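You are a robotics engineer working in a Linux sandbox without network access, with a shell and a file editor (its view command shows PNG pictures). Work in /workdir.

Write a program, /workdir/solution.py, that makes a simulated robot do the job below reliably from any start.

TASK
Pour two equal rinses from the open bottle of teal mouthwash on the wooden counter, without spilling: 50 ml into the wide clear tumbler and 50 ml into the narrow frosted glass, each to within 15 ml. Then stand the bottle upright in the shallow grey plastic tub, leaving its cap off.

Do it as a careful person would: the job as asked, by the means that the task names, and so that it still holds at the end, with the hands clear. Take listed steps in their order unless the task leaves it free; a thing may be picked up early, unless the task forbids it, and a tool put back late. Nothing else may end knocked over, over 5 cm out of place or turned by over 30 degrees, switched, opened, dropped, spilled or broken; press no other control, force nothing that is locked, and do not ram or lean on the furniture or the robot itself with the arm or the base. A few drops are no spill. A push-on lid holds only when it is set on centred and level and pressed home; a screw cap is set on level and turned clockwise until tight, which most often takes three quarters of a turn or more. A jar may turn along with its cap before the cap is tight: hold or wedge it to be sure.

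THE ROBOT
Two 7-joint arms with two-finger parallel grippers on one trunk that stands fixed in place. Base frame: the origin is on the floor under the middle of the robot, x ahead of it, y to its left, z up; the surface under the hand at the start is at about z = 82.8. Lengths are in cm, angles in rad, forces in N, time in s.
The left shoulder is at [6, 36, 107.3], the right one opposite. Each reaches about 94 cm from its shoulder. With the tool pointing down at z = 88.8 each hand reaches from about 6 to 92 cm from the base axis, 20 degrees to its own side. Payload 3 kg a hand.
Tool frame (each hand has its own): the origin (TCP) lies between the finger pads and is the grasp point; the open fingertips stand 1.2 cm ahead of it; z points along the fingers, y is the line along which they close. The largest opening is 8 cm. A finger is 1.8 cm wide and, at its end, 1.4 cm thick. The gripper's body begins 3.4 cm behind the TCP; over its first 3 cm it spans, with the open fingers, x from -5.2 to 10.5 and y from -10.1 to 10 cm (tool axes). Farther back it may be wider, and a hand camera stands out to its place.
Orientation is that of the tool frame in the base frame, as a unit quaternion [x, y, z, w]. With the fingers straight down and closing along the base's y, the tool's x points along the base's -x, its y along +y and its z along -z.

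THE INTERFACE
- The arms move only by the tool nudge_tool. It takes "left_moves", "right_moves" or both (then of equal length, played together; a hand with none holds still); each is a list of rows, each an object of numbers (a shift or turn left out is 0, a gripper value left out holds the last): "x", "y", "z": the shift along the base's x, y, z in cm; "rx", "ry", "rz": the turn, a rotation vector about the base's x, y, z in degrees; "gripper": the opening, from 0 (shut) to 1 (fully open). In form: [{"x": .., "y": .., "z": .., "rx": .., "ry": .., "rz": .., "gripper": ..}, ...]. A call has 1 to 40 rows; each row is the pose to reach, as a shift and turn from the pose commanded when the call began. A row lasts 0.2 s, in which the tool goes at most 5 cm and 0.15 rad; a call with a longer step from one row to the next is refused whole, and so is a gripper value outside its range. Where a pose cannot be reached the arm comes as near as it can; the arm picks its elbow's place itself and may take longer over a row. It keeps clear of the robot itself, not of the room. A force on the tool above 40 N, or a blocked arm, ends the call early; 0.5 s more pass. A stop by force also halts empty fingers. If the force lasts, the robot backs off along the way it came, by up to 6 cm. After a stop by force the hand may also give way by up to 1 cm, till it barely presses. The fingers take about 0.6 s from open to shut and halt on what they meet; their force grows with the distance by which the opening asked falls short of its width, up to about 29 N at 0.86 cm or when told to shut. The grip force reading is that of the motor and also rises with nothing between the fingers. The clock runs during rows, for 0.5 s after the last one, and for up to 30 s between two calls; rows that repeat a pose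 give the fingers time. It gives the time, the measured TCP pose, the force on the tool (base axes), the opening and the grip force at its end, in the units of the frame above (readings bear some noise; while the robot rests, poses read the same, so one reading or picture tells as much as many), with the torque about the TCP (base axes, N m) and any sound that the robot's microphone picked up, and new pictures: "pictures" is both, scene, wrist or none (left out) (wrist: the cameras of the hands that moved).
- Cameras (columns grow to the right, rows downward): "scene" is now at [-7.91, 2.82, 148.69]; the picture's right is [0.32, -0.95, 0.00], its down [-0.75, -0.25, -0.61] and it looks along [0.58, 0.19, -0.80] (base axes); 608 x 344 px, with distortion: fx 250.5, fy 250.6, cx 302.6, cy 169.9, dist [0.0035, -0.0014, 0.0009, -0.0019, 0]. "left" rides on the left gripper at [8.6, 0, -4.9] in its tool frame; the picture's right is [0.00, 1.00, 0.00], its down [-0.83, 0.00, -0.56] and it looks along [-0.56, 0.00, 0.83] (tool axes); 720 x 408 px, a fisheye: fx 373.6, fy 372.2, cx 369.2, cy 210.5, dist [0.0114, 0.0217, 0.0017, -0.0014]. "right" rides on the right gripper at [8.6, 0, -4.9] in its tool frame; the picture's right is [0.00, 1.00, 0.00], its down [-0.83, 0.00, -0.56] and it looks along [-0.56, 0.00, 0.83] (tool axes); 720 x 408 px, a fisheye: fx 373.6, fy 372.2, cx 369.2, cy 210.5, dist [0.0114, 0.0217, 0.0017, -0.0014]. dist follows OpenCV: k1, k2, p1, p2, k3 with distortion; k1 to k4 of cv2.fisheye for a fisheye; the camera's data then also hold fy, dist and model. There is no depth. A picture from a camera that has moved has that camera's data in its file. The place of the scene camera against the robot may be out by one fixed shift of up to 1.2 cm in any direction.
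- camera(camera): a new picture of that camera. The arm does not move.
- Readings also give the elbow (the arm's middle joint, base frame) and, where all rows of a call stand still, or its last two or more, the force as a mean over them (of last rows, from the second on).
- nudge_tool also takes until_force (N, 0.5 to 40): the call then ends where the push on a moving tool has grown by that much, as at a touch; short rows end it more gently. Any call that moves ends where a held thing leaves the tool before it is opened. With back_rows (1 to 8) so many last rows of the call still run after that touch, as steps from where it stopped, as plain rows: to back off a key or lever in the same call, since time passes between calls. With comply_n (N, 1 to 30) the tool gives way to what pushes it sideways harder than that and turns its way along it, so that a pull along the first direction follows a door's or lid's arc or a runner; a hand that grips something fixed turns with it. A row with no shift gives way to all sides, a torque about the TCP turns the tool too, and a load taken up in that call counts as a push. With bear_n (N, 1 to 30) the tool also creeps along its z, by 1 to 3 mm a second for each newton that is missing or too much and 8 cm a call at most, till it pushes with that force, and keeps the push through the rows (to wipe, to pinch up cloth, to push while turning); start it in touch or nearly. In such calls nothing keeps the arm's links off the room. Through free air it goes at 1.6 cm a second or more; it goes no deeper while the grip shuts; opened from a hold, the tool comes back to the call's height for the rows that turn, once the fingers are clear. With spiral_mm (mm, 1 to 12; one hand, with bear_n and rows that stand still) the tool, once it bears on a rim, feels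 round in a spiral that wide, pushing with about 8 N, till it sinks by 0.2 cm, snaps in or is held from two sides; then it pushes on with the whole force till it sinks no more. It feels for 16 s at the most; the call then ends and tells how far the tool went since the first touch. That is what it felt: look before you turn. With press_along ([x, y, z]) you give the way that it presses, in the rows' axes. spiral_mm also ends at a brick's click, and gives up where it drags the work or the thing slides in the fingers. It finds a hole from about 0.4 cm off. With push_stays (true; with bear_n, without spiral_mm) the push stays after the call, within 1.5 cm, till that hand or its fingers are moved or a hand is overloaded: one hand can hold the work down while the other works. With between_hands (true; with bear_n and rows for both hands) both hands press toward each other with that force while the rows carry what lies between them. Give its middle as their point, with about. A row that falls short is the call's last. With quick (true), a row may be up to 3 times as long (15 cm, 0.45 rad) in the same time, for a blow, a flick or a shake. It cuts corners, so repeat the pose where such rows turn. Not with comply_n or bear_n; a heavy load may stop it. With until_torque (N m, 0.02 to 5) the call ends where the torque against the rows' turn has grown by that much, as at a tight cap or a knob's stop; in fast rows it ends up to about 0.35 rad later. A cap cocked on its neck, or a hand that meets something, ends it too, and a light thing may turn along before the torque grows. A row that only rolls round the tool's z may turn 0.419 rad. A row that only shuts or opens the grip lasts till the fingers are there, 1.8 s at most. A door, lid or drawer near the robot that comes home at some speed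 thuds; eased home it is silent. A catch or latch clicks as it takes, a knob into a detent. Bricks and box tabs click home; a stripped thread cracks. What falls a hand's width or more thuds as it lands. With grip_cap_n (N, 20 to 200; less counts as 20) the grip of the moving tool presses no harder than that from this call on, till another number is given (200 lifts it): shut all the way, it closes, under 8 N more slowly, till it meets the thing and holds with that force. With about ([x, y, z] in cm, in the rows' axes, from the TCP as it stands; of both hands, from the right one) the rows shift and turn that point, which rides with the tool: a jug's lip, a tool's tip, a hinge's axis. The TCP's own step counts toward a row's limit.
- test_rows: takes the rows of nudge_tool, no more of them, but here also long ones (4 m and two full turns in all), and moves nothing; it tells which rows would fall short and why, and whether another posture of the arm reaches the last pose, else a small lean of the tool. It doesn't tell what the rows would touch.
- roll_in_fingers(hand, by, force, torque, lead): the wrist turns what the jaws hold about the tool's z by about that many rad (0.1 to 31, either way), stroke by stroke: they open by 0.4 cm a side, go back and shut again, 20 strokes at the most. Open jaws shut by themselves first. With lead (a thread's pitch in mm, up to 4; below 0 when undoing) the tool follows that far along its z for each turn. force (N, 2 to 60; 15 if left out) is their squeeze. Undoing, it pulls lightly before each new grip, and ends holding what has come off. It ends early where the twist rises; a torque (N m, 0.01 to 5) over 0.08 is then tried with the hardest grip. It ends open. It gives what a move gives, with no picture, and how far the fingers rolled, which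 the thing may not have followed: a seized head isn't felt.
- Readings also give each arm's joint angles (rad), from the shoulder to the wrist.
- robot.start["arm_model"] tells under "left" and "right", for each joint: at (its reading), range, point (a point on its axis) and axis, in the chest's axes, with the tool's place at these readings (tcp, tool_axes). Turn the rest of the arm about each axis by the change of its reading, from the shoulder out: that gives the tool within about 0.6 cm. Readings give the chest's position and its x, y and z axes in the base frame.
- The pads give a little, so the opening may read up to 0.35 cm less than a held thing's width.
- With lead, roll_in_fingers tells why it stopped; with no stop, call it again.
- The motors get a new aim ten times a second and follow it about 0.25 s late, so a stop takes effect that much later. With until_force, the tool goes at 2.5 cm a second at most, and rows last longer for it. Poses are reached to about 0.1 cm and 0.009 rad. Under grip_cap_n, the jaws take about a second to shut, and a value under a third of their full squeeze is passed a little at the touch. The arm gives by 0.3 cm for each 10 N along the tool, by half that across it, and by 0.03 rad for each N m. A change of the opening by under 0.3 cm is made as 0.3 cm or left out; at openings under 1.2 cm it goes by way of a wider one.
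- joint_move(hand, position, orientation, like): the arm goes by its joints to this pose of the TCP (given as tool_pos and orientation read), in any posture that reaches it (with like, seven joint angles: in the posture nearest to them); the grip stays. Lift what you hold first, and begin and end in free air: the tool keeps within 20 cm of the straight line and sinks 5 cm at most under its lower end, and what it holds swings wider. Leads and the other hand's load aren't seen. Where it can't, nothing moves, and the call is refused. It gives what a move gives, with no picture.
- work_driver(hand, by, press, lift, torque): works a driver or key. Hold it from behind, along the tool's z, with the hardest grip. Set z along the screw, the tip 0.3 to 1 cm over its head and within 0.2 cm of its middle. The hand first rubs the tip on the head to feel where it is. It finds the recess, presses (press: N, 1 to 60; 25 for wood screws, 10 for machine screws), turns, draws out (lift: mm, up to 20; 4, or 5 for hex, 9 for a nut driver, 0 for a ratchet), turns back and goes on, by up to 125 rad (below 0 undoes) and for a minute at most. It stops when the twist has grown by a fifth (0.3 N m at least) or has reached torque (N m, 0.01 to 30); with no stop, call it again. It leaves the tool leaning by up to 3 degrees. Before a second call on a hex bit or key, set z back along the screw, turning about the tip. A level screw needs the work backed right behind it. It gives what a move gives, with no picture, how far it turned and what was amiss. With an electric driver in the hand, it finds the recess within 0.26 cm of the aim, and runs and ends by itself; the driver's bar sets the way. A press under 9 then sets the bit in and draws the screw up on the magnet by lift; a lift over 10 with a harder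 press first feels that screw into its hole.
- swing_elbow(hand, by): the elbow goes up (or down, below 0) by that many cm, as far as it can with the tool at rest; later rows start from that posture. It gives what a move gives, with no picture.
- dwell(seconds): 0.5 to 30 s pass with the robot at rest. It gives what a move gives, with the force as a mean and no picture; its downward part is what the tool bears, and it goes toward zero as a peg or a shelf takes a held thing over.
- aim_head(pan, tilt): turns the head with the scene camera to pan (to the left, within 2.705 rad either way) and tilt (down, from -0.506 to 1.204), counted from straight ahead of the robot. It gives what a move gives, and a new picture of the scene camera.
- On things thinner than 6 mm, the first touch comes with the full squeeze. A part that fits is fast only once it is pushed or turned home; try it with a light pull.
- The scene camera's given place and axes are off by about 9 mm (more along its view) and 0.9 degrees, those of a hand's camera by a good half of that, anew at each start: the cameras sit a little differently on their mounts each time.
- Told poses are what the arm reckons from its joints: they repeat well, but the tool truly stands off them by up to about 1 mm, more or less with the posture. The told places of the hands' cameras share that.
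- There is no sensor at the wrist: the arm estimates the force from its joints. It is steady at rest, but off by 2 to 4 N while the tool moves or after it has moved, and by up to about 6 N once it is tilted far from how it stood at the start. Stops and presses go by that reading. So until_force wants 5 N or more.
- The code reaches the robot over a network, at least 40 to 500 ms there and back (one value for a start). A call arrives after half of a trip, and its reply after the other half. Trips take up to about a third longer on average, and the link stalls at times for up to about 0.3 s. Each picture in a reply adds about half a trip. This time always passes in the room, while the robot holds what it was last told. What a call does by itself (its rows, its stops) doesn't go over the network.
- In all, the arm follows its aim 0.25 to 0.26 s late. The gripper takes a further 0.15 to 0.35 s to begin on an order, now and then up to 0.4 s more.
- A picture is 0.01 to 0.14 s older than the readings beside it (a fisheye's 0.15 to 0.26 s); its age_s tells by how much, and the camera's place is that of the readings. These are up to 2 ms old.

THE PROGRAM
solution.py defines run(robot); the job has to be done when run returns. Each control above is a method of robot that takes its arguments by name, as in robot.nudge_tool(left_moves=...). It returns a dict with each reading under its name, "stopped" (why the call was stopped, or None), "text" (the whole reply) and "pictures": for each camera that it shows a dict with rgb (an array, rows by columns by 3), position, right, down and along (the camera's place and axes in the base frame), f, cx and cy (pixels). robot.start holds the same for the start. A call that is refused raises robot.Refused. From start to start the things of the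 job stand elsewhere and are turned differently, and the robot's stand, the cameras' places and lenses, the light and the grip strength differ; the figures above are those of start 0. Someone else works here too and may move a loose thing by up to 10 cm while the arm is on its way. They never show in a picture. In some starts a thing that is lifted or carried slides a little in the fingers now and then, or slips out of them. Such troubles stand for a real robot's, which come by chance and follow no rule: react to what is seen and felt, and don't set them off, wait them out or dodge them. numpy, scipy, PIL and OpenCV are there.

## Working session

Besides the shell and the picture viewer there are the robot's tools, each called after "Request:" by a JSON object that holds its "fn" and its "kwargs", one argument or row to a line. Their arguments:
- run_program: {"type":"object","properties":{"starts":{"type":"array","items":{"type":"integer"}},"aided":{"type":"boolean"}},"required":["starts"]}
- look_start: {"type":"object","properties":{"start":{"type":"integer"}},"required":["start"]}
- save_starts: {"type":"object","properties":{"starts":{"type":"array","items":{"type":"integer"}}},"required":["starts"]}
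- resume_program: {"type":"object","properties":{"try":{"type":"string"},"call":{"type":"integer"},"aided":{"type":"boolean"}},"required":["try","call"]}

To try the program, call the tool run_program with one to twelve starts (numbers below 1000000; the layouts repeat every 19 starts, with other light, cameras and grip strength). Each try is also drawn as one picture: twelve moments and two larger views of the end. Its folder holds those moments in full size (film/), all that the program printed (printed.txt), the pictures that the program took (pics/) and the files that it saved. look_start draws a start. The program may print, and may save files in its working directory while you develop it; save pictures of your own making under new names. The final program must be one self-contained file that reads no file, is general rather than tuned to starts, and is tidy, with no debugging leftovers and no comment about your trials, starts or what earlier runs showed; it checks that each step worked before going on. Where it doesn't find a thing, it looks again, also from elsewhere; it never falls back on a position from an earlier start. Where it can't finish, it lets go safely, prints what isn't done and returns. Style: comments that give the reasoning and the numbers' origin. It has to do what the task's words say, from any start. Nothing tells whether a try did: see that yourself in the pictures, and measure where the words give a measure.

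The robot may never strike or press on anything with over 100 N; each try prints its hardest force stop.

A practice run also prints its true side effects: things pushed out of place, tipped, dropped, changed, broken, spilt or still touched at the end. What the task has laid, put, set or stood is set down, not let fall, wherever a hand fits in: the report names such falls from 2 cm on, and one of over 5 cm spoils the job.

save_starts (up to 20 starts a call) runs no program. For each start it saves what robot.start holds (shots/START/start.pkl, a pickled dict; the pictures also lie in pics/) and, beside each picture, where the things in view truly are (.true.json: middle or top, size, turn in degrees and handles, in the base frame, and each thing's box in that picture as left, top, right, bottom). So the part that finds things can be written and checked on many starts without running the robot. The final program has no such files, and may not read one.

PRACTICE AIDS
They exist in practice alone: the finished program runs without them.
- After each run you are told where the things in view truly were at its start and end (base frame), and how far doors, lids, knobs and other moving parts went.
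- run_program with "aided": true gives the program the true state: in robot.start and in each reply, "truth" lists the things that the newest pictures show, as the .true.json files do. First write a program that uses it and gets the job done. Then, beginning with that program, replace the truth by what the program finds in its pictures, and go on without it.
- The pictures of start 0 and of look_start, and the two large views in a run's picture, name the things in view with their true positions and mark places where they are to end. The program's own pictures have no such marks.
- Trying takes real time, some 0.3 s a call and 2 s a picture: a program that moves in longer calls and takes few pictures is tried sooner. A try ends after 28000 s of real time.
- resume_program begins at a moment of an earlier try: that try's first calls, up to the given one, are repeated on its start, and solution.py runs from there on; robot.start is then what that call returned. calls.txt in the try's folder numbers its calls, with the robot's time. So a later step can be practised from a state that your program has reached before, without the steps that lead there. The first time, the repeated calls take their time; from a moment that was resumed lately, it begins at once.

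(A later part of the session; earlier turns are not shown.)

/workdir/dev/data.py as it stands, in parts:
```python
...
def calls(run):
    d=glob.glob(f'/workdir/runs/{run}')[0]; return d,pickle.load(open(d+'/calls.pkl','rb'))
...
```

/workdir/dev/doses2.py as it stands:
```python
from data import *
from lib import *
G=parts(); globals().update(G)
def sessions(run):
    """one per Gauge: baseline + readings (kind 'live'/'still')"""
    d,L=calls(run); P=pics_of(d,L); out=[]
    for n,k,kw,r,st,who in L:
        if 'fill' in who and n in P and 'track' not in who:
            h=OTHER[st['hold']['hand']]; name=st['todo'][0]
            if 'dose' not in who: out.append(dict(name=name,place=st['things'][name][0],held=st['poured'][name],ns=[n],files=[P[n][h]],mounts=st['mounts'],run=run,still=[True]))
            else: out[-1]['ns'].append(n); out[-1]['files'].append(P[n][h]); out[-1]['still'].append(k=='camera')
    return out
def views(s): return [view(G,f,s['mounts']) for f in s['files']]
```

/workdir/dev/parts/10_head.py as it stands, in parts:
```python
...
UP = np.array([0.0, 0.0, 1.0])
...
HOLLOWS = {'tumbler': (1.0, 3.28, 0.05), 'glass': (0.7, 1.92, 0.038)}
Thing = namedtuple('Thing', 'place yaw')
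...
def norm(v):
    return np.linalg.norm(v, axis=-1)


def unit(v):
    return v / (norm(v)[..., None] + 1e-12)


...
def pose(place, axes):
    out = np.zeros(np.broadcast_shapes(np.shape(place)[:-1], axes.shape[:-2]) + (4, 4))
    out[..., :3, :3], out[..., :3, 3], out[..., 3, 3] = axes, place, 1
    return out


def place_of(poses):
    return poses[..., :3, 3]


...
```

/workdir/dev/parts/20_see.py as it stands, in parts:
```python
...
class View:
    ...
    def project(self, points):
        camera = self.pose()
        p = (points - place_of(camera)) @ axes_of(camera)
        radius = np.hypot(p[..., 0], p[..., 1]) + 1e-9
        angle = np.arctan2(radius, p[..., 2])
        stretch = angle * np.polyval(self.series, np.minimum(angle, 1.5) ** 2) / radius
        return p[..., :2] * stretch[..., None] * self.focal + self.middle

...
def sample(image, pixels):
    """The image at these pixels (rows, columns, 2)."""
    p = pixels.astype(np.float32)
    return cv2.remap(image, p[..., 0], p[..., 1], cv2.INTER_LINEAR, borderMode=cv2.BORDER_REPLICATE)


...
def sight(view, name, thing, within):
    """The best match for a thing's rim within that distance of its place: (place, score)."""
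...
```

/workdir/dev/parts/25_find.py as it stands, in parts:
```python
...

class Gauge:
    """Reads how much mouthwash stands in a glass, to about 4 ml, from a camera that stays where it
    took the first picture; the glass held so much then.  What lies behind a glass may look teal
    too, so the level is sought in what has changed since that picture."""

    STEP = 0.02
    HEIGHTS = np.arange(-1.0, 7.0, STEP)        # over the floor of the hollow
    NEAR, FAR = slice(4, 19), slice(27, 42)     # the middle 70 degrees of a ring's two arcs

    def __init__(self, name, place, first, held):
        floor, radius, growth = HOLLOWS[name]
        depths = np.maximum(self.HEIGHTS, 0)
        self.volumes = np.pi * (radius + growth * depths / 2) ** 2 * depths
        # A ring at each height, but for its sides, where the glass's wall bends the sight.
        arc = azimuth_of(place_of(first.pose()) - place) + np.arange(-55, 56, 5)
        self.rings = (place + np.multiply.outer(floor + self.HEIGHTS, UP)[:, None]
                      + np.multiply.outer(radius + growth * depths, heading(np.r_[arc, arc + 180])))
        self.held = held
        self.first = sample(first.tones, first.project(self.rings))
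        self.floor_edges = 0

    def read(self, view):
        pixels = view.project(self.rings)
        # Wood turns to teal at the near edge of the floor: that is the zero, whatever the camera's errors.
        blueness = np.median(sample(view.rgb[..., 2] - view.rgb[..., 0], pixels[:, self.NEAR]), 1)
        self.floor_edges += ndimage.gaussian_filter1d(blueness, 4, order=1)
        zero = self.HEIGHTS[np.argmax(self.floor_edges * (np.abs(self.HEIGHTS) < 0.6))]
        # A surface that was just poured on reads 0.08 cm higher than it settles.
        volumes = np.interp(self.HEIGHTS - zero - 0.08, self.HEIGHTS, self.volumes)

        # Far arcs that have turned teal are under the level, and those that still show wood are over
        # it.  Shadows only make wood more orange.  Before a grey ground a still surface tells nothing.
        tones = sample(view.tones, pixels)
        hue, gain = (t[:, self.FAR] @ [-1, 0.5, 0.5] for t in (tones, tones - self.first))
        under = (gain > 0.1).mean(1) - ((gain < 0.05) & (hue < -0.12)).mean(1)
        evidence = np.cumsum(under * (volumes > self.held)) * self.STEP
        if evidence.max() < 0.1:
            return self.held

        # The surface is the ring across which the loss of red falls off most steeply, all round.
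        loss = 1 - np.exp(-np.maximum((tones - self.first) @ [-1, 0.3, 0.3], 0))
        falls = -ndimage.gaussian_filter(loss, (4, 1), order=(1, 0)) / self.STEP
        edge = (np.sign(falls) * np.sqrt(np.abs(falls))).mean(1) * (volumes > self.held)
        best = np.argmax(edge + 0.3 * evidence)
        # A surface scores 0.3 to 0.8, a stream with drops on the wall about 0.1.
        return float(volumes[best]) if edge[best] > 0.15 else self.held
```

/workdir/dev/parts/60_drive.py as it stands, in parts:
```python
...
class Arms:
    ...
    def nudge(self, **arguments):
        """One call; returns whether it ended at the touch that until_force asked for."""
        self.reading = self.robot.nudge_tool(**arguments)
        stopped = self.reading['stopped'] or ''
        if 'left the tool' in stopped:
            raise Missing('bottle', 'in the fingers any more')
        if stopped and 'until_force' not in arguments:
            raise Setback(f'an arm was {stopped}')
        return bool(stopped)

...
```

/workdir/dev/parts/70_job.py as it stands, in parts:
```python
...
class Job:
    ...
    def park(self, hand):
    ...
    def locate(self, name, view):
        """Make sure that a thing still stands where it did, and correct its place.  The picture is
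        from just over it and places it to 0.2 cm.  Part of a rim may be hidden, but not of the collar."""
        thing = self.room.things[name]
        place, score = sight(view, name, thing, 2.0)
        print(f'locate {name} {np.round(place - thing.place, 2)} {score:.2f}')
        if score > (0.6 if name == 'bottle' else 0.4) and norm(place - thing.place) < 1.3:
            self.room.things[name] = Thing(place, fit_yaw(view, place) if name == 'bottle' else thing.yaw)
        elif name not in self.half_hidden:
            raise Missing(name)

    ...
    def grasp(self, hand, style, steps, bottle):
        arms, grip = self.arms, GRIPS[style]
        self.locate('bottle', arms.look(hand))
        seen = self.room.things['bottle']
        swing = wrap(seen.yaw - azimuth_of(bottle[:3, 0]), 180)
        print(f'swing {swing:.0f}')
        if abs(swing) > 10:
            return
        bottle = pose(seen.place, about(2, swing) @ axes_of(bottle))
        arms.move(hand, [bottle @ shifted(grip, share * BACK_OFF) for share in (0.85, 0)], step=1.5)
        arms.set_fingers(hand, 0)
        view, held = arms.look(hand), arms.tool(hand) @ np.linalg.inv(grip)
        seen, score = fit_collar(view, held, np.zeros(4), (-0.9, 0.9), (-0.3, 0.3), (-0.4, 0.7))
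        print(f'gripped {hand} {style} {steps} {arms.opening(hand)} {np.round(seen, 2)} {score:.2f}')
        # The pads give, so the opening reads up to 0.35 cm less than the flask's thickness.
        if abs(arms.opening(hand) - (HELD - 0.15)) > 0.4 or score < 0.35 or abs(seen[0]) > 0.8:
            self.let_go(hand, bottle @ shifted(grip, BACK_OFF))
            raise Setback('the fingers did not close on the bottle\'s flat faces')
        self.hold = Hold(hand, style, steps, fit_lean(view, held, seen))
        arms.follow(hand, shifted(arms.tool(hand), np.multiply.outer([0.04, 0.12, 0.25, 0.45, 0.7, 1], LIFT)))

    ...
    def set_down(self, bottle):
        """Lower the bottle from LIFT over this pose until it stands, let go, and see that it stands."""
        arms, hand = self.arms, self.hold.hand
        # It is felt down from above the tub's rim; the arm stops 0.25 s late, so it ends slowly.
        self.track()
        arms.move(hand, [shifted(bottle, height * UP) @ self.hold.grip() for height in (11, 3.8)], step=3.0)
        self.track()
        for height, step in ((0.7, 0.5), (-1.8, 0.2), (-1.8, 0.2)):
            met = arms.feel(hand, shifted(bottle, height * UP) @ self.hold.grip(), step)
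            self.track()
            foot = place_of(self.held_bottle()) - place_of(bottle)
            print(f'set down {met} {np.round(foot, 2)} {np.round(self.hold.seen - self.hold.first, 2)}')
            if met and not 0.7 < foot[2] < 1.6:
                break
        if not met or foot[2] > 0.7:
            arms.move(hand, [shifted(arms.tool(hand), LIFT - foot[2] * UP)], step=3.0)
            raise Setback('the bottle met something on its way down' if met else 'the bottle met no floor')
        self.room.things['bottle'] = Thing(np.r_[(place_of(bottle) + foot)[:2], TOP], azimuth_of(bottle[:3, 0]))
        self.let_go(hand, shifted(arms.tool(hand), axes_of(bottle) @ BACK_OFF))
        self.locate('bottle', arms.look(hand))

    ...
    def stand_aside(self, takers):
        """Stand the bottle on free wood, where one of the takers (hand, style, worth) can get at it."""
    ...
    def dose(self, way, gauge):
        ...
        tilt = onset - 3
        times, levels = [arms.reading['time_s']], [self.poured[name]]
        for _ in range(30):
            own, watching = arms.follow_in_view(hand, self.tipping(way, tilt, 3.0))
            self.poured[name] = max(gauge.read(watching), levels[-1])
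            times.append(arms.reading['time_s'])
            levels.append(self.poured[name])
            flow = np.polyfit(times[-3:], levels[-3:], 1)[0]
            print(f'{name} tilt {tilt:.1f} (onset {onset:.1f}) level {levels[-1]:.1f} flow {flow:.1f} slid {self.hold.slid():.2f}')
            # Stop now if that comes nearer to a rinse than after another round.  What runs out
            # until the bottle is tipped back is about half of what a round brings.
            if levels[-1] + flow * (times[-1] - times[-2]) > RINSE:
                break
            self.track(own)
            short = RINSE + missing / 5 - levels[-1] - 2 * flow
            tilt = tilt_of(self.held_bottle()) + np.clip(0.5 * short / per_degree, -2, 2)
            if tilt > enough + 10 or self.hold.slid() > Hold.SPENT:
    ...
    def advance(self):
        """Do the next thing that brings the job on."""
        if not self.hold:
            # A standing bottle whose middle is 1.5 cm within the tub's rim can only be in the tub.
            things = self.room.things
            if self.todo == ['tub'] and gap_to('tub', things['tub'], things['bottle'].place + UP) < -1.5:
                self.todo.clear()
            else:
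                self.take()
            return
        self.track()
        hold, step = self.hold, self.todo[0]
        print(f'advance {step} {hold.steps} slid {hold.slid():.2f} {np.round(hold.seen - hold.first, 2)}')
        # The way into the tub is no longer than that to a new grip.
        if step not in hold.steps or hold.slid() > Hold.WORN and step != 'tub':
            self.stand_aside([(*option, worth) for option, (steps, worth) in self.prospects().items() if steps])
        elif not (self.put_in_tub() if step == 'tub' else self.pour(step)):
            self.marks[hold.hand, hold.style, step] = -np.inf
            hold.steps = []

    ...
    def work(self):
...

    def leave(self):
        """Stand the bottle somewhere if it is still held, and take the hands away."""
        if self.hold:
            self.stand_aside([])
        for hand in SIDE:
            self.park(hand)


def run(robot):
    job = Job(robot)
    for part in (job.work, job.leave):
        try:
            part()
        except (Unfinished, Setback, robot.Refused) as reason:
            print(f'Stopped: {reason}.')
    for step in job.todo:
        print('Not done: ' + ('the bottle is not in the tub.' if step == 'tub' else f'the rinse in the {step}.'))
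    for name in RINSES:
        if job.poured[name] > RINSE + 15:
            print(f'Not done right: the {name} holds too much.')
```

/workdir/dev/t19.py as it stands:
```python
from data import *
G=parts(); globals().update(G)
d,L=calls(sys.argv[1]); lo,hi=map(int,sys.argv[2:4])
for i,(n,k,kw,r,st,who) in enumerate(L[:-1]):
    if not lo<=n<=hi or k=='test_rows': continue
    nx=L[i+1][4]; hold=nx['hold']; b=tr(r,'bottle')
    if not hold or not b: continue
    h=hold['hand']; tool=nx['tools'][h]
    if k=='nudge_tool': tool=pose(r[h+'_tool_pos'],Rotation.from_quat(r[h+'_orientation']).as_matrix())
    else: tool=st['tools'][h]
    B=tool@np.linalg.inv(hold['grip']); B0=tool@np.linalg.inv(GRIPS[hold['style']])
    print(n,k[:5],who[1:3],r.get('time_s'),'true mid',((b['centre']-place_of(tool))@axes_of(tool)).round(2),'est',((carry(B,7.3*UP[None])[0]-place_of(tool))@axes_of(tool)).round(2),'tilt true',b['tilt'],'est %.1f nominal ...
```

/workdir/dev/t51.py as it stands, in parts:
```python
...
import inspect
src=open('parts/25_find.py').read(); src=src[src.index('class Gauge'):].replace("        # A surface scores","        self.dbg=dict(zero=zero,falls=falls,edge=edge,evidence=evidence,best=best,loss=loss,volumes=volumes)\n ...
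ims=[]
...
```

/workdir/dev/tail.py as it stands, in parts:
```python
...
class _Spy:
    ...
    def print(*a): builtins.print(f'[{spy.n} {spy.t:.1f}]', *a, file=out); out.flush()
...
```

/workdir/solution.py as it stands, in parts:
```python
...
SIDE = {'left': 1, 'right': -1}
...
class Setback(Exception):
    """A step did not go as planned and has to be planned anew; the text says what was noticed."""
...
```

View /tmp/m.png

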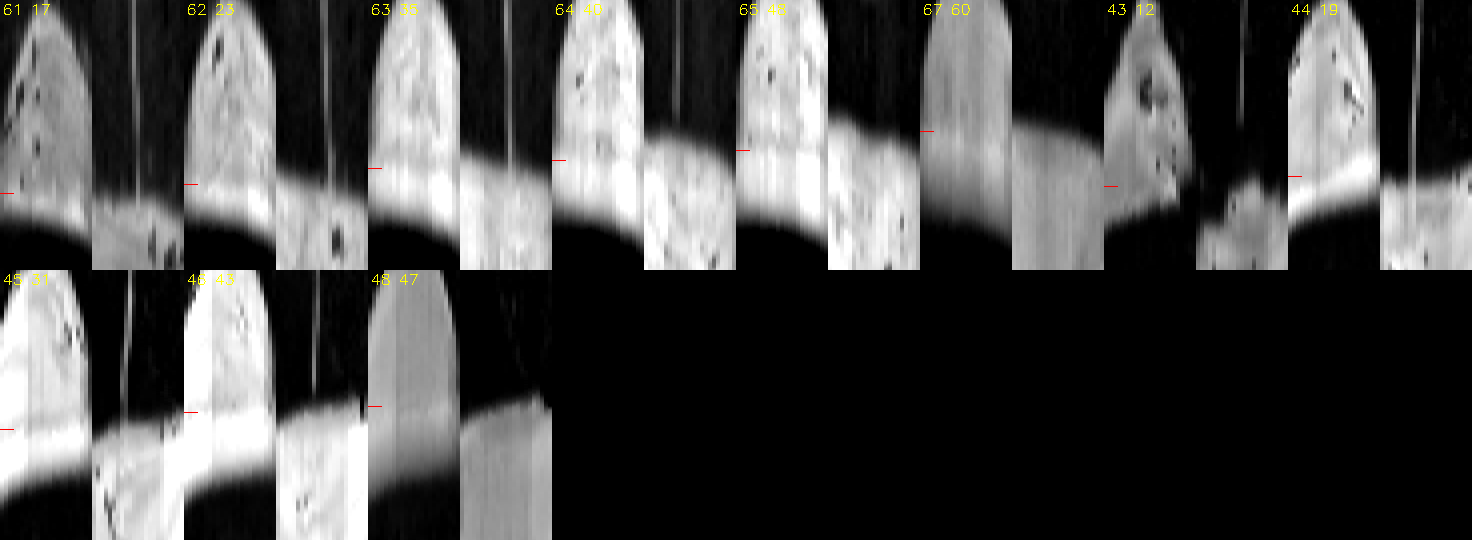

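```bash
cd /workdir/dev; cat > t52.py <<'EOF'
from doses2 import *
from multiprocessing import Pool
ref=pickle.load(open('ref.pkl','rb'))
def one(d):
    run=d.split('/')[-1]; out=[]; S=sessions(run)
    for i,s in enumerate(S):
        V=views(s); p=s['place']; name=s['name']; away=unit((p-place_of(V[0].pose()))*[1,1,0]); side=np.cross(away,UP)
        q,sc=sight(V[0],name,Thing(p,0.),1.2)
        # lateral centroid of the change in the last picture
        u=np.arange(-5,5,.05); line=p+(HOLLOWS[name][0]+np.arange(.3,1.,.1))[:,None,None]*UP+u[:,None]*side
        D=sample(V[-1].tones,V[-1].project(line))-sample(V[0].tones,V[0].project(line)); w=(np.maximum(D@[-1,.5,.5],0)>.1).mean(0); c=(w*u).sum()/max(w.sum(),1e-9)
        R=[]
        for pl in (p,p+side*((q-p)@side),q):
            g=Gauge(name,pl,V[0],s['held']); R.append([g.read(v) for v in V[1:]])
        last=i+1==len(S) or S[i+1]['name']!=name
        out.append(f"{run[2:3]}/{run[9:]:>2} {name[0]} d{norm(p-place_of(V[0].pose())):.0f} sc {sc:.2f} lat {(q-p)@side:5.2f} ({c:5.2f}) rng {(q-p)@away:5.2f} | "+' | '.join(' '.join(f'{r:2.0f}' for r in x[-4:]) for x in R)+(f" T {ref.get((run,name),-1):.0f}" if last and name=='tumbler' else ''))
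    return '\n'.join(out)
with Pool(2) as p: print('\n'.join(p.map(one,sorted(glob.glob('/workdir/runs/01[23]*')),1)))
EOF
python t52.py
```

```text
2/14 t d36 sc 0.50 lat  0.08 ( 0.06) rng  0.26 | 43 46 48 51 | 43 46 49 52 | 45 48 50 54 T -1
2/14 g d37 sc 0.61 lat -0.08 (-0.03) rng  0.16 | 22 36 43 44 | 22 36 43 44 | 23 37 44 44
2/21 t d37 sc 0.61 lat  0.03 ( 0.02) rng -0.08 | 23 33 43 48 | 23 33 42 48 | 22 32 42 48 T -1
2/21 g d44 sc 0.26 lat  0.14 ( 0.12) rng -0.09 | 23 38 44 44 | 23 38 45 44 | 23 38 44 44
2/23 t d36 sc 0.60 lat -0.13 ( 0.12) rng  0.85 | 43 47 50 53 | 43 46 49 52 | 48 50 53 59 T -1
2/23 g d36 sc 0.26 lat  0.68 (-0.18) rng  1.06 | 41 45 48 47 | 37 43 48 38 | 41 45 49 40
2/31 t d37 sc 0.53 lat -0.02 (-0.02) rng -0.02 | 45 47 50 54 | 45 47 51 54 | 45 46 51 54 T -1
2/31 g d37 sc 0.49 lat -0.07 (-0.14) rng  0.16 | 45 47 51 51 | 45 47 51 51 | 45 47 51 51
2/32 t d44 sc 0.56 lat -0.03 (-0.08) rng  0.29 | 41 43 48 51 | 41 43 47 52 | 41 44 48 53 T -1
2/32 g d52 sc 0.40 lat -0.26 (-0.06) rng  0.07 | 33 41 46 45 | 33 41 46 45 | 33 41 46 45
2/34 t d36 sc 0.65 lat  0.07 ( 0.03) rng -0.05 | 30 36 46 43 | 31 38 46 44 | 31 37 46 44 T -1
2/34 g d42 sc 0.48 lat  0.18 ( 0.13) rng -0.05 | 44 44 50 52 | 45 44 50 53 | 44 44 50 52
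2/35 t d44 sc 0.45 lat  0.43 ( 0.17) rng  0.36 | 30 39 46 50 | 30 39 45 48 | 32 41 46 50 T -1
2/35 g d37 sc 0.55 lat  0.07 ( 0.13) rng  0.36 | 45 46 50 50 | 45 46 49 50 | 46 47 50 51
2/36 t d36 sc 0.63 lat -0.09 (-0.05) rng  0.27 | 43 46 51 55 | 43 47 51 55 | 45 48 53 57 T -1
2/36 g d43 sc 0.50 lat  0.27 ( 0.30) rng  0.32 | 23 38 45 46 | 23 39 46 47 | 24 39 47 48
2/37 t d43 sc 0.60 lat -0.04 (-0.02) rng  0.06 | 41 45 48 48 | 42 45 48 49 | 42 46 48 50 T -1
2/37 g d36 sc 0.19 lat -0.37 (-0.20) rng -0.19 | 45 46 50 49 | 45 46 48 50 | 45 45 48 50
2/40 t d36 sc 0.59 lat -0.08 (-0.11) rng  0.37 | 43 46 50 48 | 43 47 50 48 | 45 48 51 50 T -1
2/40 g d44 sc 0.24 lat -0.83 (-0.15) rng  0.89 | 43 47 51 48 | 42 45 49 48 | 43 47 51 50
2/41 t d36 sc 0.64 lat -0.20 (-0.20) rng -0.15 | 20 34 48 50 | 20 34 47 49 | 20 34 46 48 T -1
2/41 g d36 sc 0.44 lat -0.37 (-0.27) rng  0.28 |  8 13 28 37 |  7 14 27 36 |  7 14 27 37
2/41 g d36 sc 0.42 lat -0.35 (-0.25) rng  0.28 | 37 45 51 55 | 37 45 51 54 | 37 46 52 55
2/48 t d37 sc 0.68 lat  0.01 (-0.08) rng  0.07 | 43 46 50 53 | 43 46 50 53 | 43 46 51 53 T -1
2/48 g d44 sc 0.27 lat  0.10 (-0.02) rng  0.02 | 31 40 46 43 | 32 40 46 44 | 32 40 46 44
3/ 0 t d35 sc 0.58 lat -0.11 (-0.08) rng  0.60 | 44 48 49 49 | 46 48 50 50 | 48 50 52 53 T 49
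3/ 0 g d42 sc 0.55 lat -0.25 (-0.14) rng  0.26 | 29 40 50 51 | 29 39 51 51 | 30 40 51 52
3/10 t d42 sc 0.50 lat -0.47 (-0.18) rng  0.17 | 22 32 43 49 | 20 31 43 49 | 20 31 43 49 T 52
3/10 g d51 sc 0.42 lat  0.07 (-0.08) rng  0.57 | 26 36 46 48 | 26 36 46 48 | 27 37 47 50
3/ 2 t d37 sc 0.59 lat  0.17 ( 0.14) rng  0.26 | 41 45 49 54 | 42 45 50 54 | 43 46 51 56 T 55
3/ 2 g d44 sc 0.12 lat  0.20 (-0.01) rng  0.23 | 18 29 40 44 | 17 29 40 44 | 18 30 40 45
3/36 t d36 sc 0.63 lat  0.23 ( 0.17) rng  0.44 | 42 47 52 53 | 42 48 53 54 | 45 50 55 56 T 49
3/36 g d43 sc 0.25 lat  0.02 ( 0.26) rng  0.27 | 16 25 40 48 | 16 25 41 48 | 17 26 42 49
3/60 t d36 sc 0.65 lat -0.26 (-0.34) rng  0.02 | 27 39 46 50 | 28 37 47 51 | 29 38 46 50 T 52
3/60 g d36 sc 0.48 lat -0.32 ( 0.00) rng  0.08 |  0  0  0  0 |  0  0  0  0 |  0  0  0  0
3/60 g d36 sc 0.44 lat -0.23 (-0.09) rng -0.05 |  0  6 19 26 |  0  6 18 26 |  0  6 18 26
3/60 g d36 sc 0.43 lat -0.12 (-0.07) rng  0.02 | 30 38 47 51 | 30 38 47 51 | 30 38 47 51
3/61 t d43 sc 0.52 lat  0.54 ( 0.19) rng  0.47 | 22 34 48 51 | 25 36 50 53 | 29 50 52 55 T 56
3/61 g d36 sc 0.34 lat  0.31 ( 0.09) rng  0.34 | 31 38 51 53 | 32 39 52 52 | 32 40 53 54
3/64 t d37 sc 0.51 lat -0.09 ( 0.00) rng  0.62 | 39 43 50 50 | 38 43 49 50 | 41 46 53 55 T 52
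3/64 g d36 sc 0.44 lat -0.05 (-0.06) rng  1.10 |  7 16 26 33 |  7 16 26 33 |  7 19 29 35
3/64 g d37 sc 0.43 lat -0.11 (-0.18) rng  0.85 | 38 43 48 51 | 38 43 47 50 | 40 45 50 52
3/68 t d44 sc 0.54 lat  0.38 ( 0.19) rng  0.04 | 27 36 46 50 | 27 37 47 50 | 27 38 46 50 T 55
3/68 g d37 sc 0.28 lat  0.08 ( 0.20) rng  0.20 | 16 27 39 47 | 16 28 39 47 | 17 28 40 48
3/69 t d37 sc 0.60 lat -0.28 (-0.43) rng  0.38 | 19 31 43 47 | 23 34 46 48 | 23 36 48 51 T 50
3/69 g d37 sc 0.53 lat -0.21 (-0.22) rng  0.41 | 22 33 44 47 | 23 34 44 47 | 24 35 46 48
3/70 t d44 sc 0.59 lat  0.22 ( 0.33) rng -0.07 | 35 40 48 60 | 34 45 48 58 | 35 45 48 58 T 60
3/70 g d52 sc 0.43 lat -0.12 (-0.07) rng  0.24 | 16 30 41 45 | 16 30 41 45 | 16 31 41 45
3/73 t d37 sc 0.62 lat -0.03 (-0.04) rng  0.28 | 25 34 45 46 | 25 35 46 47 | 28 36 48 49 T 47
3/73 g d37 sc 0.56 lat -0.02 ( 0.01) rng  0.32 | 19 32 43 46 | 19 32 43 46 | 20 33 44 47
3/ 8 t d36 sc 0.49 lat  0.00 ( 0.04) rng  0.05 | 40 46 48 50 | 40 46 48 50 | 40 45 49 50 T 48
3/ 8 g d43 sc 0.23 lat  0.08 (-0.03) rng -0.35 | 26 38 48 49 | 26 38 48 49 | 25 38 47 48
```

```bash
cd /workdir/dev; cat > t53.py <<'EOF'
from doses2 import *
from multiprocessing import Pool
ref=pickle.load(open('ref.pkl','rb'))
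src=open('parts/25_find.py').read(); src=src[src.index('class Gauge'):]
E="edge = (np.sign(falls) * np.sqrt(np.abs(falls))).mean(1) * (volumes > self.held)"
VAR={'now':src,
 'near.5':src.replace(E,"edge = (np.sign(falls) * np.sqrt(np.abs(falls)) * np.repeat([.6,1.4],23)).mean(1) * (volumes > self.held)"),
 'near.25':src.replace(E,"edge = (np.sign(falls) * np.sqrt(np.abs(falls)) * np.repeat([.3,1.7],23)).mean(1) * (volumes > self.held)"),
 'rootafter':src.replace(E,"edge = falls.mean(1) * (volumes > self.held); edge = np.sign(edge) * np.sqrt(np.abs(edge))"),
 'blur7':src.replace("(4, 1), order","(7, 1), order"),
 'p.75':src.replace(E,"edge = (np.sign(falls) * np.abs(falls)**.75).mean(1) * (volumes > self.held)")}
GS={}
for k,s in VAR.items(): g=dict(G); exec(s,g); GS[k]=g['Gauge']
def one(d):
    run=d.split('/')[-1]; out=[]; S=sessions(run); _,L=calls(run)
    for i,s in enumerate(S):
        V=views(s); R={}
        for k,C in GS.items():
            g=C(s['name'],s['place'],V[0],s['held']); R[k]=[g.read(v) for v in V[1:]]
        last=i+1==len(S) or S[i+1]['name']!=s['name']
        out.append(dict(run=run,name=s['name'],R=R,still=s['still'][1:],ns=s['ns'][1:],ref=ref.get((run,s['name'])) if last else None,held=s['held']))
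    return out
with Pool(2) as p: O=sum(p.map(one,sorted(glob.glob('/workdir/runs/01[23]*')),1),[])
pickle.dump(O,open('/tmp/O2.pkl','wb'))
for o in O:
    A=np.array(list(o['R'].values()))
    if np.ptp(A,axis=0).max()>3.5:
        print(o['run'],o['name'],o['ref'])
        for k,r in o['R'].items(): print(f'   {k:10}',' '.join(f'{x:2.0f}' for x in r[2:]))
EOF
python t53.py | head -150
```

```text
012_start21 tumbler None
   now         0 20 23 33 43 48
   near.5      0 20 22 29 43 48
   near.25     0 20 21 27 44 48
   rootafter   0 19 22 32 43 48
   blur7       0 20 23 32 43 49
   p.75        0 19 22 32 43 48
012_start31 tumbler None
   now         0  0 14 21 34 40 43 43 45 46 46 46 45 45 47 50 54
   near.5      0  0 13 21 35 40 44 44 44 45 46 45 44 47 49 52 55
   near.25     0  0 12 21 36 41 45 46 44 45 45 44 44 48 50 54 58
   rootafter   0  0 13 21 35 41 44 44 44 45 45 45 44 47 49 53 55
   blur7       0  0 15 22 34 40 43 43 45 46 46 46 46 45 46 50 54
   p.75        0  0 13 21 34 40 43 43 44 45 46 45 44 46 48 51 55
012_start35 tumbler None
   now         0  0 18 20 25 30 39 46 50
   near.5      0  0 16 19 25 29 38 45 49
   near.25     0  0 14 18 25 29 37 45 49
   rootafter   0  0 16 20 25 30 39 46 49
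   blur7       0  0 25 20 25 30 39 46 51
   p.75        0  0 17 20 25 30 39 45 49
012_start36 glass None
   now         0  8 15 23 38 45 46
   near.5      0  4 15 23 37 46 46
   near.25     0  3 15 23 36 46 46
   rootafter   0  6 15 23 64 46 47
   blur7       0  7 14 23 38 46 46
   p.75        0  6 15 23 38 45 46
012_start37 tumbler None
   now         0  0 12 25 30 39 41 45 48 48
   near.5      0  0 11 24 30 39 41 44 48 48
   near.25     0  0  9 24 30 41 41 43 48 48
   rootafter   0  0 10 25 31 40 41 45 48 48
   blur7       0  0 14 25 30 39 42 45 48 49
   p.75        0  0 11 25 31 39 41 44 48 48
012_start37 glass None
   now         0  0  8 17 28 38 42 44 45 46 50 49
   near.5      0  0  8 17 29 38 41 44 44 45 48 38
   near.25     0  0  8 17 29 37 41 43 44 45 48 38
   rootafter   0  0  8 17 29 39 42 44 45 47 50 51
   blur7       0  0  8 17 29 38 42 44 45 46 48 49
   p.75        0  0  8 17 29 38 42 44 45 46 50 50
012_start40 glass None
   now         0 11 22 31 40 43 47 51 48
   near.5      0  8 22 32 41 43 46 50 49
   near.25     0  6 23 33 41 43 46 50 49
   rootafter   0 11 22 32 42 43 47 50 49
   blur7       0  9 22 32 41 43 47 50 49
   p.75        0 11 22 32 41 43 47 50 49
012_start41 tumbler None
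   now         0  0 14 20 34 48 50
   near.5      0  0 14 20 35 50 50
   near.25     0  0 14 21 36 50 49
   rootafter   0  0 14 21 35 50 50
   blur7       0  0 15 21 36 53 50
   p.75        0  0 14 20 34 48 50
013_start2 tumbler 55.05005486778168
   now         0  0 14 25 36 41 45 49 54
   near.5      0  0 12 25 37 41 46 50 54
   near.25     0  0 10 25 37 41 46 52 54
   rootafter   0  0 13 25 38 41 46 51 54
   blur7       0  0 15 25 34 41 45 49 55
   p.75        0  0 14 25 36 41 45 50 54
013_start36 tumbler 49.39118736732347
   now         0  0 13 26 39 39 37 41 39 38 40 41 42 47 52 53
   near.5      0  0  9 26 39 36 36 36 37 36 36 41 42 48 53 53
   near.25     0  0  4 26 39 36 36 36 36 36 36 41 42 48 53 54
   rootafter   0  0  8 26 40 36 37 37 37 36 36 41 43 48 53 54
   blur7       0  0 14 26 39 40 41 41 41 40 41 41 42 47 52 53
   p.75        0  0 10 26 39 37 37 37 37 36 36 41 42 47 52 53
013_start36 glass 48.988631898678626
   now         0  7 16 25 40 48
   near.5      0  7 16 25 39 49
   near.25     0  7 16 25 39 43
   rootafter   0  7 16 25 40 49
   blur7       0  8 16 26 41 48
   p.75        0  7 16 25 40 48
013_start61 tumbler 55.75930082918308
   now         0  0 13 22 34 48 51
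   near.5      0  0 12 23 42 48 50
   near.25     0  0 12 23 43 48 50
   rootafter   0  0 12 22 43 50 51
   blur7       0  0 16 23 35 48 51
   p.75        0  0 12 21 35 50 51
013_start61 glass 61.550830721077745
   now         0  0 10 20 31 38 51 53
   near.5      0  0 10 20 30 38 46 53
   near.25     0  0 10 20 30 38 46 53
   rootafter   0  0 10 20 31 38 52 53
   blur7       0  0 10 20 31 40 51 53
   p.75        0  0 10 20 31 38 51 53
013_start64 glass None
   now         0 17  7 16 26 33
   near.5      0 17  6 16 26 33
   near.25     0 17  6 16 26 33
   rootafter   0 17  7 16 26 33
   blur7       0 17  7 16 26 33
   p.75        0  0  7 16 26 33
013_start68 tumbler 55.40462538388506
   now         0  0 16 27 36 46 50
   near.5      0  0 15 25 36 46 49
   near.25     0  0 14 24 36 46 49
   rootafter   0  0 16 25 36 46 50
   blur7       0  0 17 28 36 46 50
   p.75        0  0 16 26 36 46 50
013_start68 glass 55.76464063801962
   now         0  0  6 16 27 39 47
   near.5      0  0  6 16 29 39 20
   near.25     0  0  6 16 29 39 20
   rootafter   0  0  6 16 29 39 47
   blur7       0  0  7 16 28 39 48
   p.75        0  0  6 16 29 39 47
013_start69 glass 50.46891884241161
   now         0  0  6 13 22 33 44 47
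   near.5      0  0  6 15 22 34 43 47
   near.25     0  0  5 15 22 34 43 47
   rootafter   0  0 30 16 23 34 43 47
   blur7       0  0  6 13 22 34 44 47
   p.75        0  0 30 16 22 34 44 47
013_start70 tumbler 60.37963553511122
   now         0  0  0 17 23 35 40 48 60
   near.5      0  0  0 15 23 35 50 50 60
   near.25     0  0  0 14 22 36 50 55 59
   rootafter   0  0  0 15 23 35 50 50 60
   blur7       0  0  0 18 24 35 44 49 60
   p.75        0  0  0 16 23 35 50 48 60
013_start73 tumbler 46.923866358884766
   now         0  0 15 25 34 45 46
   near.5      0  0 14 26 34 46 46
   near.25     0  0 12 26 34 47 46
   rootafter   0  0 16 26 34 46 46
   blur7       0  0 16 26 34 45 47
   p.75        0  0 16 25 34 46 46
```

```bash
cd /workdir/dev; sed -n 1,14p ../runs/013_start8/log.txt | cut -c1-130; python t19.py 013_start8 25 37 | cut -c1-190; python - <<'EOF'
from data import *
for d in sorted(glob.glob('/workdir/runs/01[123]*')):
    _,L=calls(d.split('/')[-1]); first={}; mv={}
    for n,k,kw,r,st,who in L:
        for t in r.get('truth',[]):
            if t['name']=='mouthwash bottle' and (st['hold'] or 'held' in first): first['held']=1; continue
            c=np.array(t.get('centre',[0,0,0])); f=first.setdefault(t['name'],c)
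            if np.linalg.norm(c-f)>.4: mv[t['name']]=(n,(c-f).round(1))
    if mv: print(d,mv)
print('checked')
EOF
```

```text
[23 56.7] locate bottle [ 0.05 -0.06  0.  ] 0.97
[23 56.7] swing 2
[26 60.8] gripped right 0 ['tumbler', 'glass', 'tub'] 4.14 [0.05 0.03 0.32 0.  ] 0.63
[28 63.1] advance tumbler ['tumbler', 'glass', 'tub'] slid 2.16 [-0.04 -0.07 -2.17  0.25]
[35 70.2] set down False [ 0.09 -0.03  0.68] [-0.06 -0.08 -2.28  0.  ]
[36 72.8]    STOP stopped in row 7 (right hand): the force on the tool changed by as much as was a
[37 72.8] set down True [ 0.08 -0.04  0.08] [-0.   -0.07 -2.28  0.  ]
[40 76.9] locate bottle [0.06 0.14 0.  ] 0.97
[43 80.1] locate bottle [0.03 0.02 0.  ] 0.98
[43 80.1] swing 1
[46 84.2] gripped right 0 ['tumbler', 'glass', 'tub'] 4.14 [0.11 0.04 0.33 0.  ] 0.63
[48 86.5] advance tumbler ['tumbler', 'glass', 'tub'] slid 0.07 [-0.03 -0.04  0.04  0.  ]
[51 93.5] locate tumbler [0.07 0.04 0.  ] 0.96
[54 98.9] locate tumbler [-0.03 -0.    0.  ] 0.97
26 camer ['grasp', 'take'] None true mid [ 0.02 -0.04  1.64] est [ 0.11 -0.    1.8 ] tilt true 0 est 0.1 nominal 0.1 None None
27 nudge ['follow', 'grasp'] 63.1 true mid [-1.67 -0.03  3.35] est [ 0.11 -0.    1.8 ] tilt true 1 est 0.0 nominal 0.0 4.1 20.0
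28 camer ['track', 'advance'] None true mid [-1.6  -0.03  3.27] est [-1.47  0.07  3.29] tilt true 1 est 0.3 nominal 0.0 None None
30 nudge ['follow', 'travel'] 65.2 true mid [-1.71  0.04  3.33] est [-1.47  0.07  3.29] tilt true 1 est 0.2 nominal 0.4 4.1 20.0
31 camer ['track', 'set_down'] None true mid [-1.67 -0.1   3.24] est [-1.54  0.03  3.34] tilt true 1 est 0.2 nominal 0.4 None None
32 nudge ['follow', 'move'] 67.4 true mid [-1.73  0.03  3.34] est [-1.54  0.03  3.34] tilt true 0 est 0.3 nominal 0.2 4.1 19.8
33 camer ['track', 'set_down'] None true mid [-1.73  0.03  3.34] est [-1.56  0.09  3.36] tilt true 0 est 0.3 nominal 0.2 None None
34 nudge ['feel', 'set_down'] 70.2 true mid [-1.71 -0.05  3.32] est [-1.56  0.09  3.36] tilt true 1 est 0.1 nominal 0.3 4.1 20.0
35 camer ['track', 'set_down'] None true mid [-1.71 -0.05  3.32] est [-1.55  0.08  3.37] tilt true 1 est 0.3 nominal 0.3 None None
36 nudge ['feel', 'set_down'] 72.8 true mid [-1.71  0.02  3.32] est [-1.55  0.08  3.37] tilt true 0 est 0.3 nominal 0.3 4.1 20.1
/workdir/runs/011_start11 {'rechargeable battery': (118, array([2. , 3.5, 0. ]))}
/workdir/runs/011_start14 {'rechargeable battery': (68, array([2. , 3.5, 0. ]))}
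/workdir/runs/011_start8 {'rechargeable battery': (117, array([2. , 3.5, 0. ]))}
/workdir/runs/012_start34 {'rechargeable battery': (80, array([2. , 3.5, 0. ]))}
/workdir/runs/013_start68 {'rechargeable battery': (133, array([2. , 3.5, 0. ]))}
/workdir/runs/013_start8 {'rechargeable battery': (104, array([2. , 3.5, 0. ]))}
checked
```

```bash
cd /workdir/dev; cp -r parts parts_with_prints; python - <<'EOF'
import re
p='parts/25_find.py'; s=open(p).read()
s=s.replace('''        self.held = held
        self.first =''','''        # In the tumbler a rinse is only 1.4 cm deep: its near edge is faint and may mislead.
        self.weights = np.repeat((0.6, 1.4) if name == 'tumbler' else (1.0, 1.0), len(arc))
        self.held = held
        self.first =''')
s=s.replace("edge = (np.sign(falls) * np.sqrt(np.abs(falls))).mean(1) * (volumes > self.held)","edge = (np.sign(falls) * np.sqrt(np.abs(falls)) * self.weights).mean(1) * (volumes > self.held)")
open(p,'w').write(s)

p='parts/60_drive.py'; s=open(p).read()
s=s.replace('''        self.reading = self.robot.nudge_tool(**arguments)
        stopped =''','''        try:
            self.reading = self.robot.nudge_tool(**arguments)
        except self.robot.Refused as refusal:
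            raise Setback(f'a move was refused ({refusal})') from refusal
        stopped =''')
open(p,'w').write(s)

p='parts/70_job.py'; s=open(p).read()
for key in ("print(f'locate ","print(f'swing ","print(f'gripped ","print(f'set down ","print(f'advance ","print(f'{name} tilt "):
    s,n=re.subn(r'\n *'+re.escape(key)+r'[^\n]*','',s); assert n==1,key
old=s[s.index('    def leave(self):'):s.index('    for step in job.todo:')]
new='''    def leave(self):
        """Stand the bottle somewhere if it is still held, and take the hands away."""
        for _ in range(3 if self.room else 0):
            try:
                if self.hold:
                    self.stand_aside([])
                for hand in SIDE:
                    self.park(hand)
                return
            except Setback as setback:
                print(f'Setback: {setback}.')
                self.hold = None if isinstance(setback, Missing) else self.hold


def run(robot):
    job = Job(robot)
    try:
        job.work()
    except (Unfinished, Setback) as reason:
        print(f'Stopped: {reason}.')
    finally:
        job.leave()
'''
s=s.replace(old,new)
open(p,'w').write(s)
EOF
./build.sh; python lint.py; grep -n "print(" ../solution.py
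cat > t54.py <<'EOF'
import doses, doses2
from doses2 import *
from multiprocessing import Pool
ref=pickle.load(open('ref.pkl','rb'))
def one(d):
    run=d.split('/')[-1]; out=[]; S=(doses if run<'012' else doses2).sessions(run)
    for i,s in enumerate(S):
        if s['name']!='tumbler': continue
        V=views(s); g=Gauge(s['name'],s['place'],V[0],s['held']); last=i+1==len(S) or S[i+1]['name']!=s['name']
        out.append(f'{run} '+' '.join(f'{g.read(v):2.0f}' for v in V[1:])[-45:]+(f"  T {ref.get((run,'tumbler'),-1):.0f}" if last else ''))
    return '\n'.join(out)
with Pool(2) as p: print('\n'.join(p.map(one,sorted(glob.glob('/workdir/runs/01[13]*')),1)))
EOF
python t54.py
```

```text
unused local xy in misfit
unused local wood_behind in __init__
unused local z in hand_balls
unused local s in survey_poses
unused local ends in stand_aside
attribute? azimuth
attribute? roll
attribute? lift
1456 lines
1309:                print(f'The {name} holds {self.poured[name]:.0f} ml.')
1422:                print(f'Setback: {setback}.')
1439:                print(f'Setback: {setback}.')
1448:        print(f'Stopped: {reason}.')
1452:        print('Not done: ' + ('the bottle is not in the tub.' if step == 'tub' else f'the rinse in the {step}.'))
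1455:            print(f'Not done right: the {name} holds too much.')
011_start0  0  0  0  0  8 22 34 41 41
011_start0 41 41 41 41 41 41 47 49  T 47
011_start1  0  0  0  0  0 19 29 36 46 46
011_start1 41 41 41 41 41 41 41 41 49 53  T 49
011_start10  0  0  0  0  0 16 27 36 42 51 55  T 56
011_start11  0  0  0  0 12 23 33 35 36 41 41 43 46 52  T 50
011_start14  0  0  0  0  0
011_start14  0  0  0  0  0  0  0
011_start14  4  4  4  4  4  4  4  T -1
011_start2  0  0  0  0  0 33 32
011_start2 29 29 29 29 29 35 41 46 49 51  T 49
011_start4  0  0  0  0  0 20 28 39 45 49 50 50 52  T 58
011_start5  0  0  0  0 14 20 34 43 43
011_start5 36 36 36 36 36 36 36 46 50 55 55  T 55
011_start6  0  0  0  0 12 23 33 43 46 52 55  T 55
011_start7  0  0  0  0 18 29 38 41
011_start7 41 41 41 41 41 50  T 47
011_start8  0  0  0  0  0 17 29 41 44 48 46 48 54 56  T 56
011_start9  0  0  0  0 11 19 32 43 51 48
011_start9 41 41 41 41 41 41 41 41 41 51 56  T 52
013_start0  16 25 39 42 42 42 41 41 41 41 41 45 48 50 51  T 49
013_start10  0  0  0  0  0 16 17 22 34 43 49  T 52
013_start2  0  0  0  0 12 25 37 41 46 50 54  T 55
013_start36   0  9 26 39 36 36 36 37 36 36 41 42 48 53 53  T 49
013_start60  0  0  0  0 21 27 39 46 50  T 52
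013_start61  0  0  0  0 12 23 42 48 50  T 56
013_start64  0  0  0  0  0 19 31 39 44 49 50  T 52
013_start68  0  0  0  0 15 25 36 46 49  T 55
013_start69  0  0  0  0 12 18 33 43 47  T 50
013_start70  0  0  0  0  0 15 23 35 50 50 60  T 60
013_start73  0  0  0  0 14 26 34 46 46  T 47
013_start8   0  0 18 38 40 40 40 40 39 39 39 39 46 50 50  T 48
```

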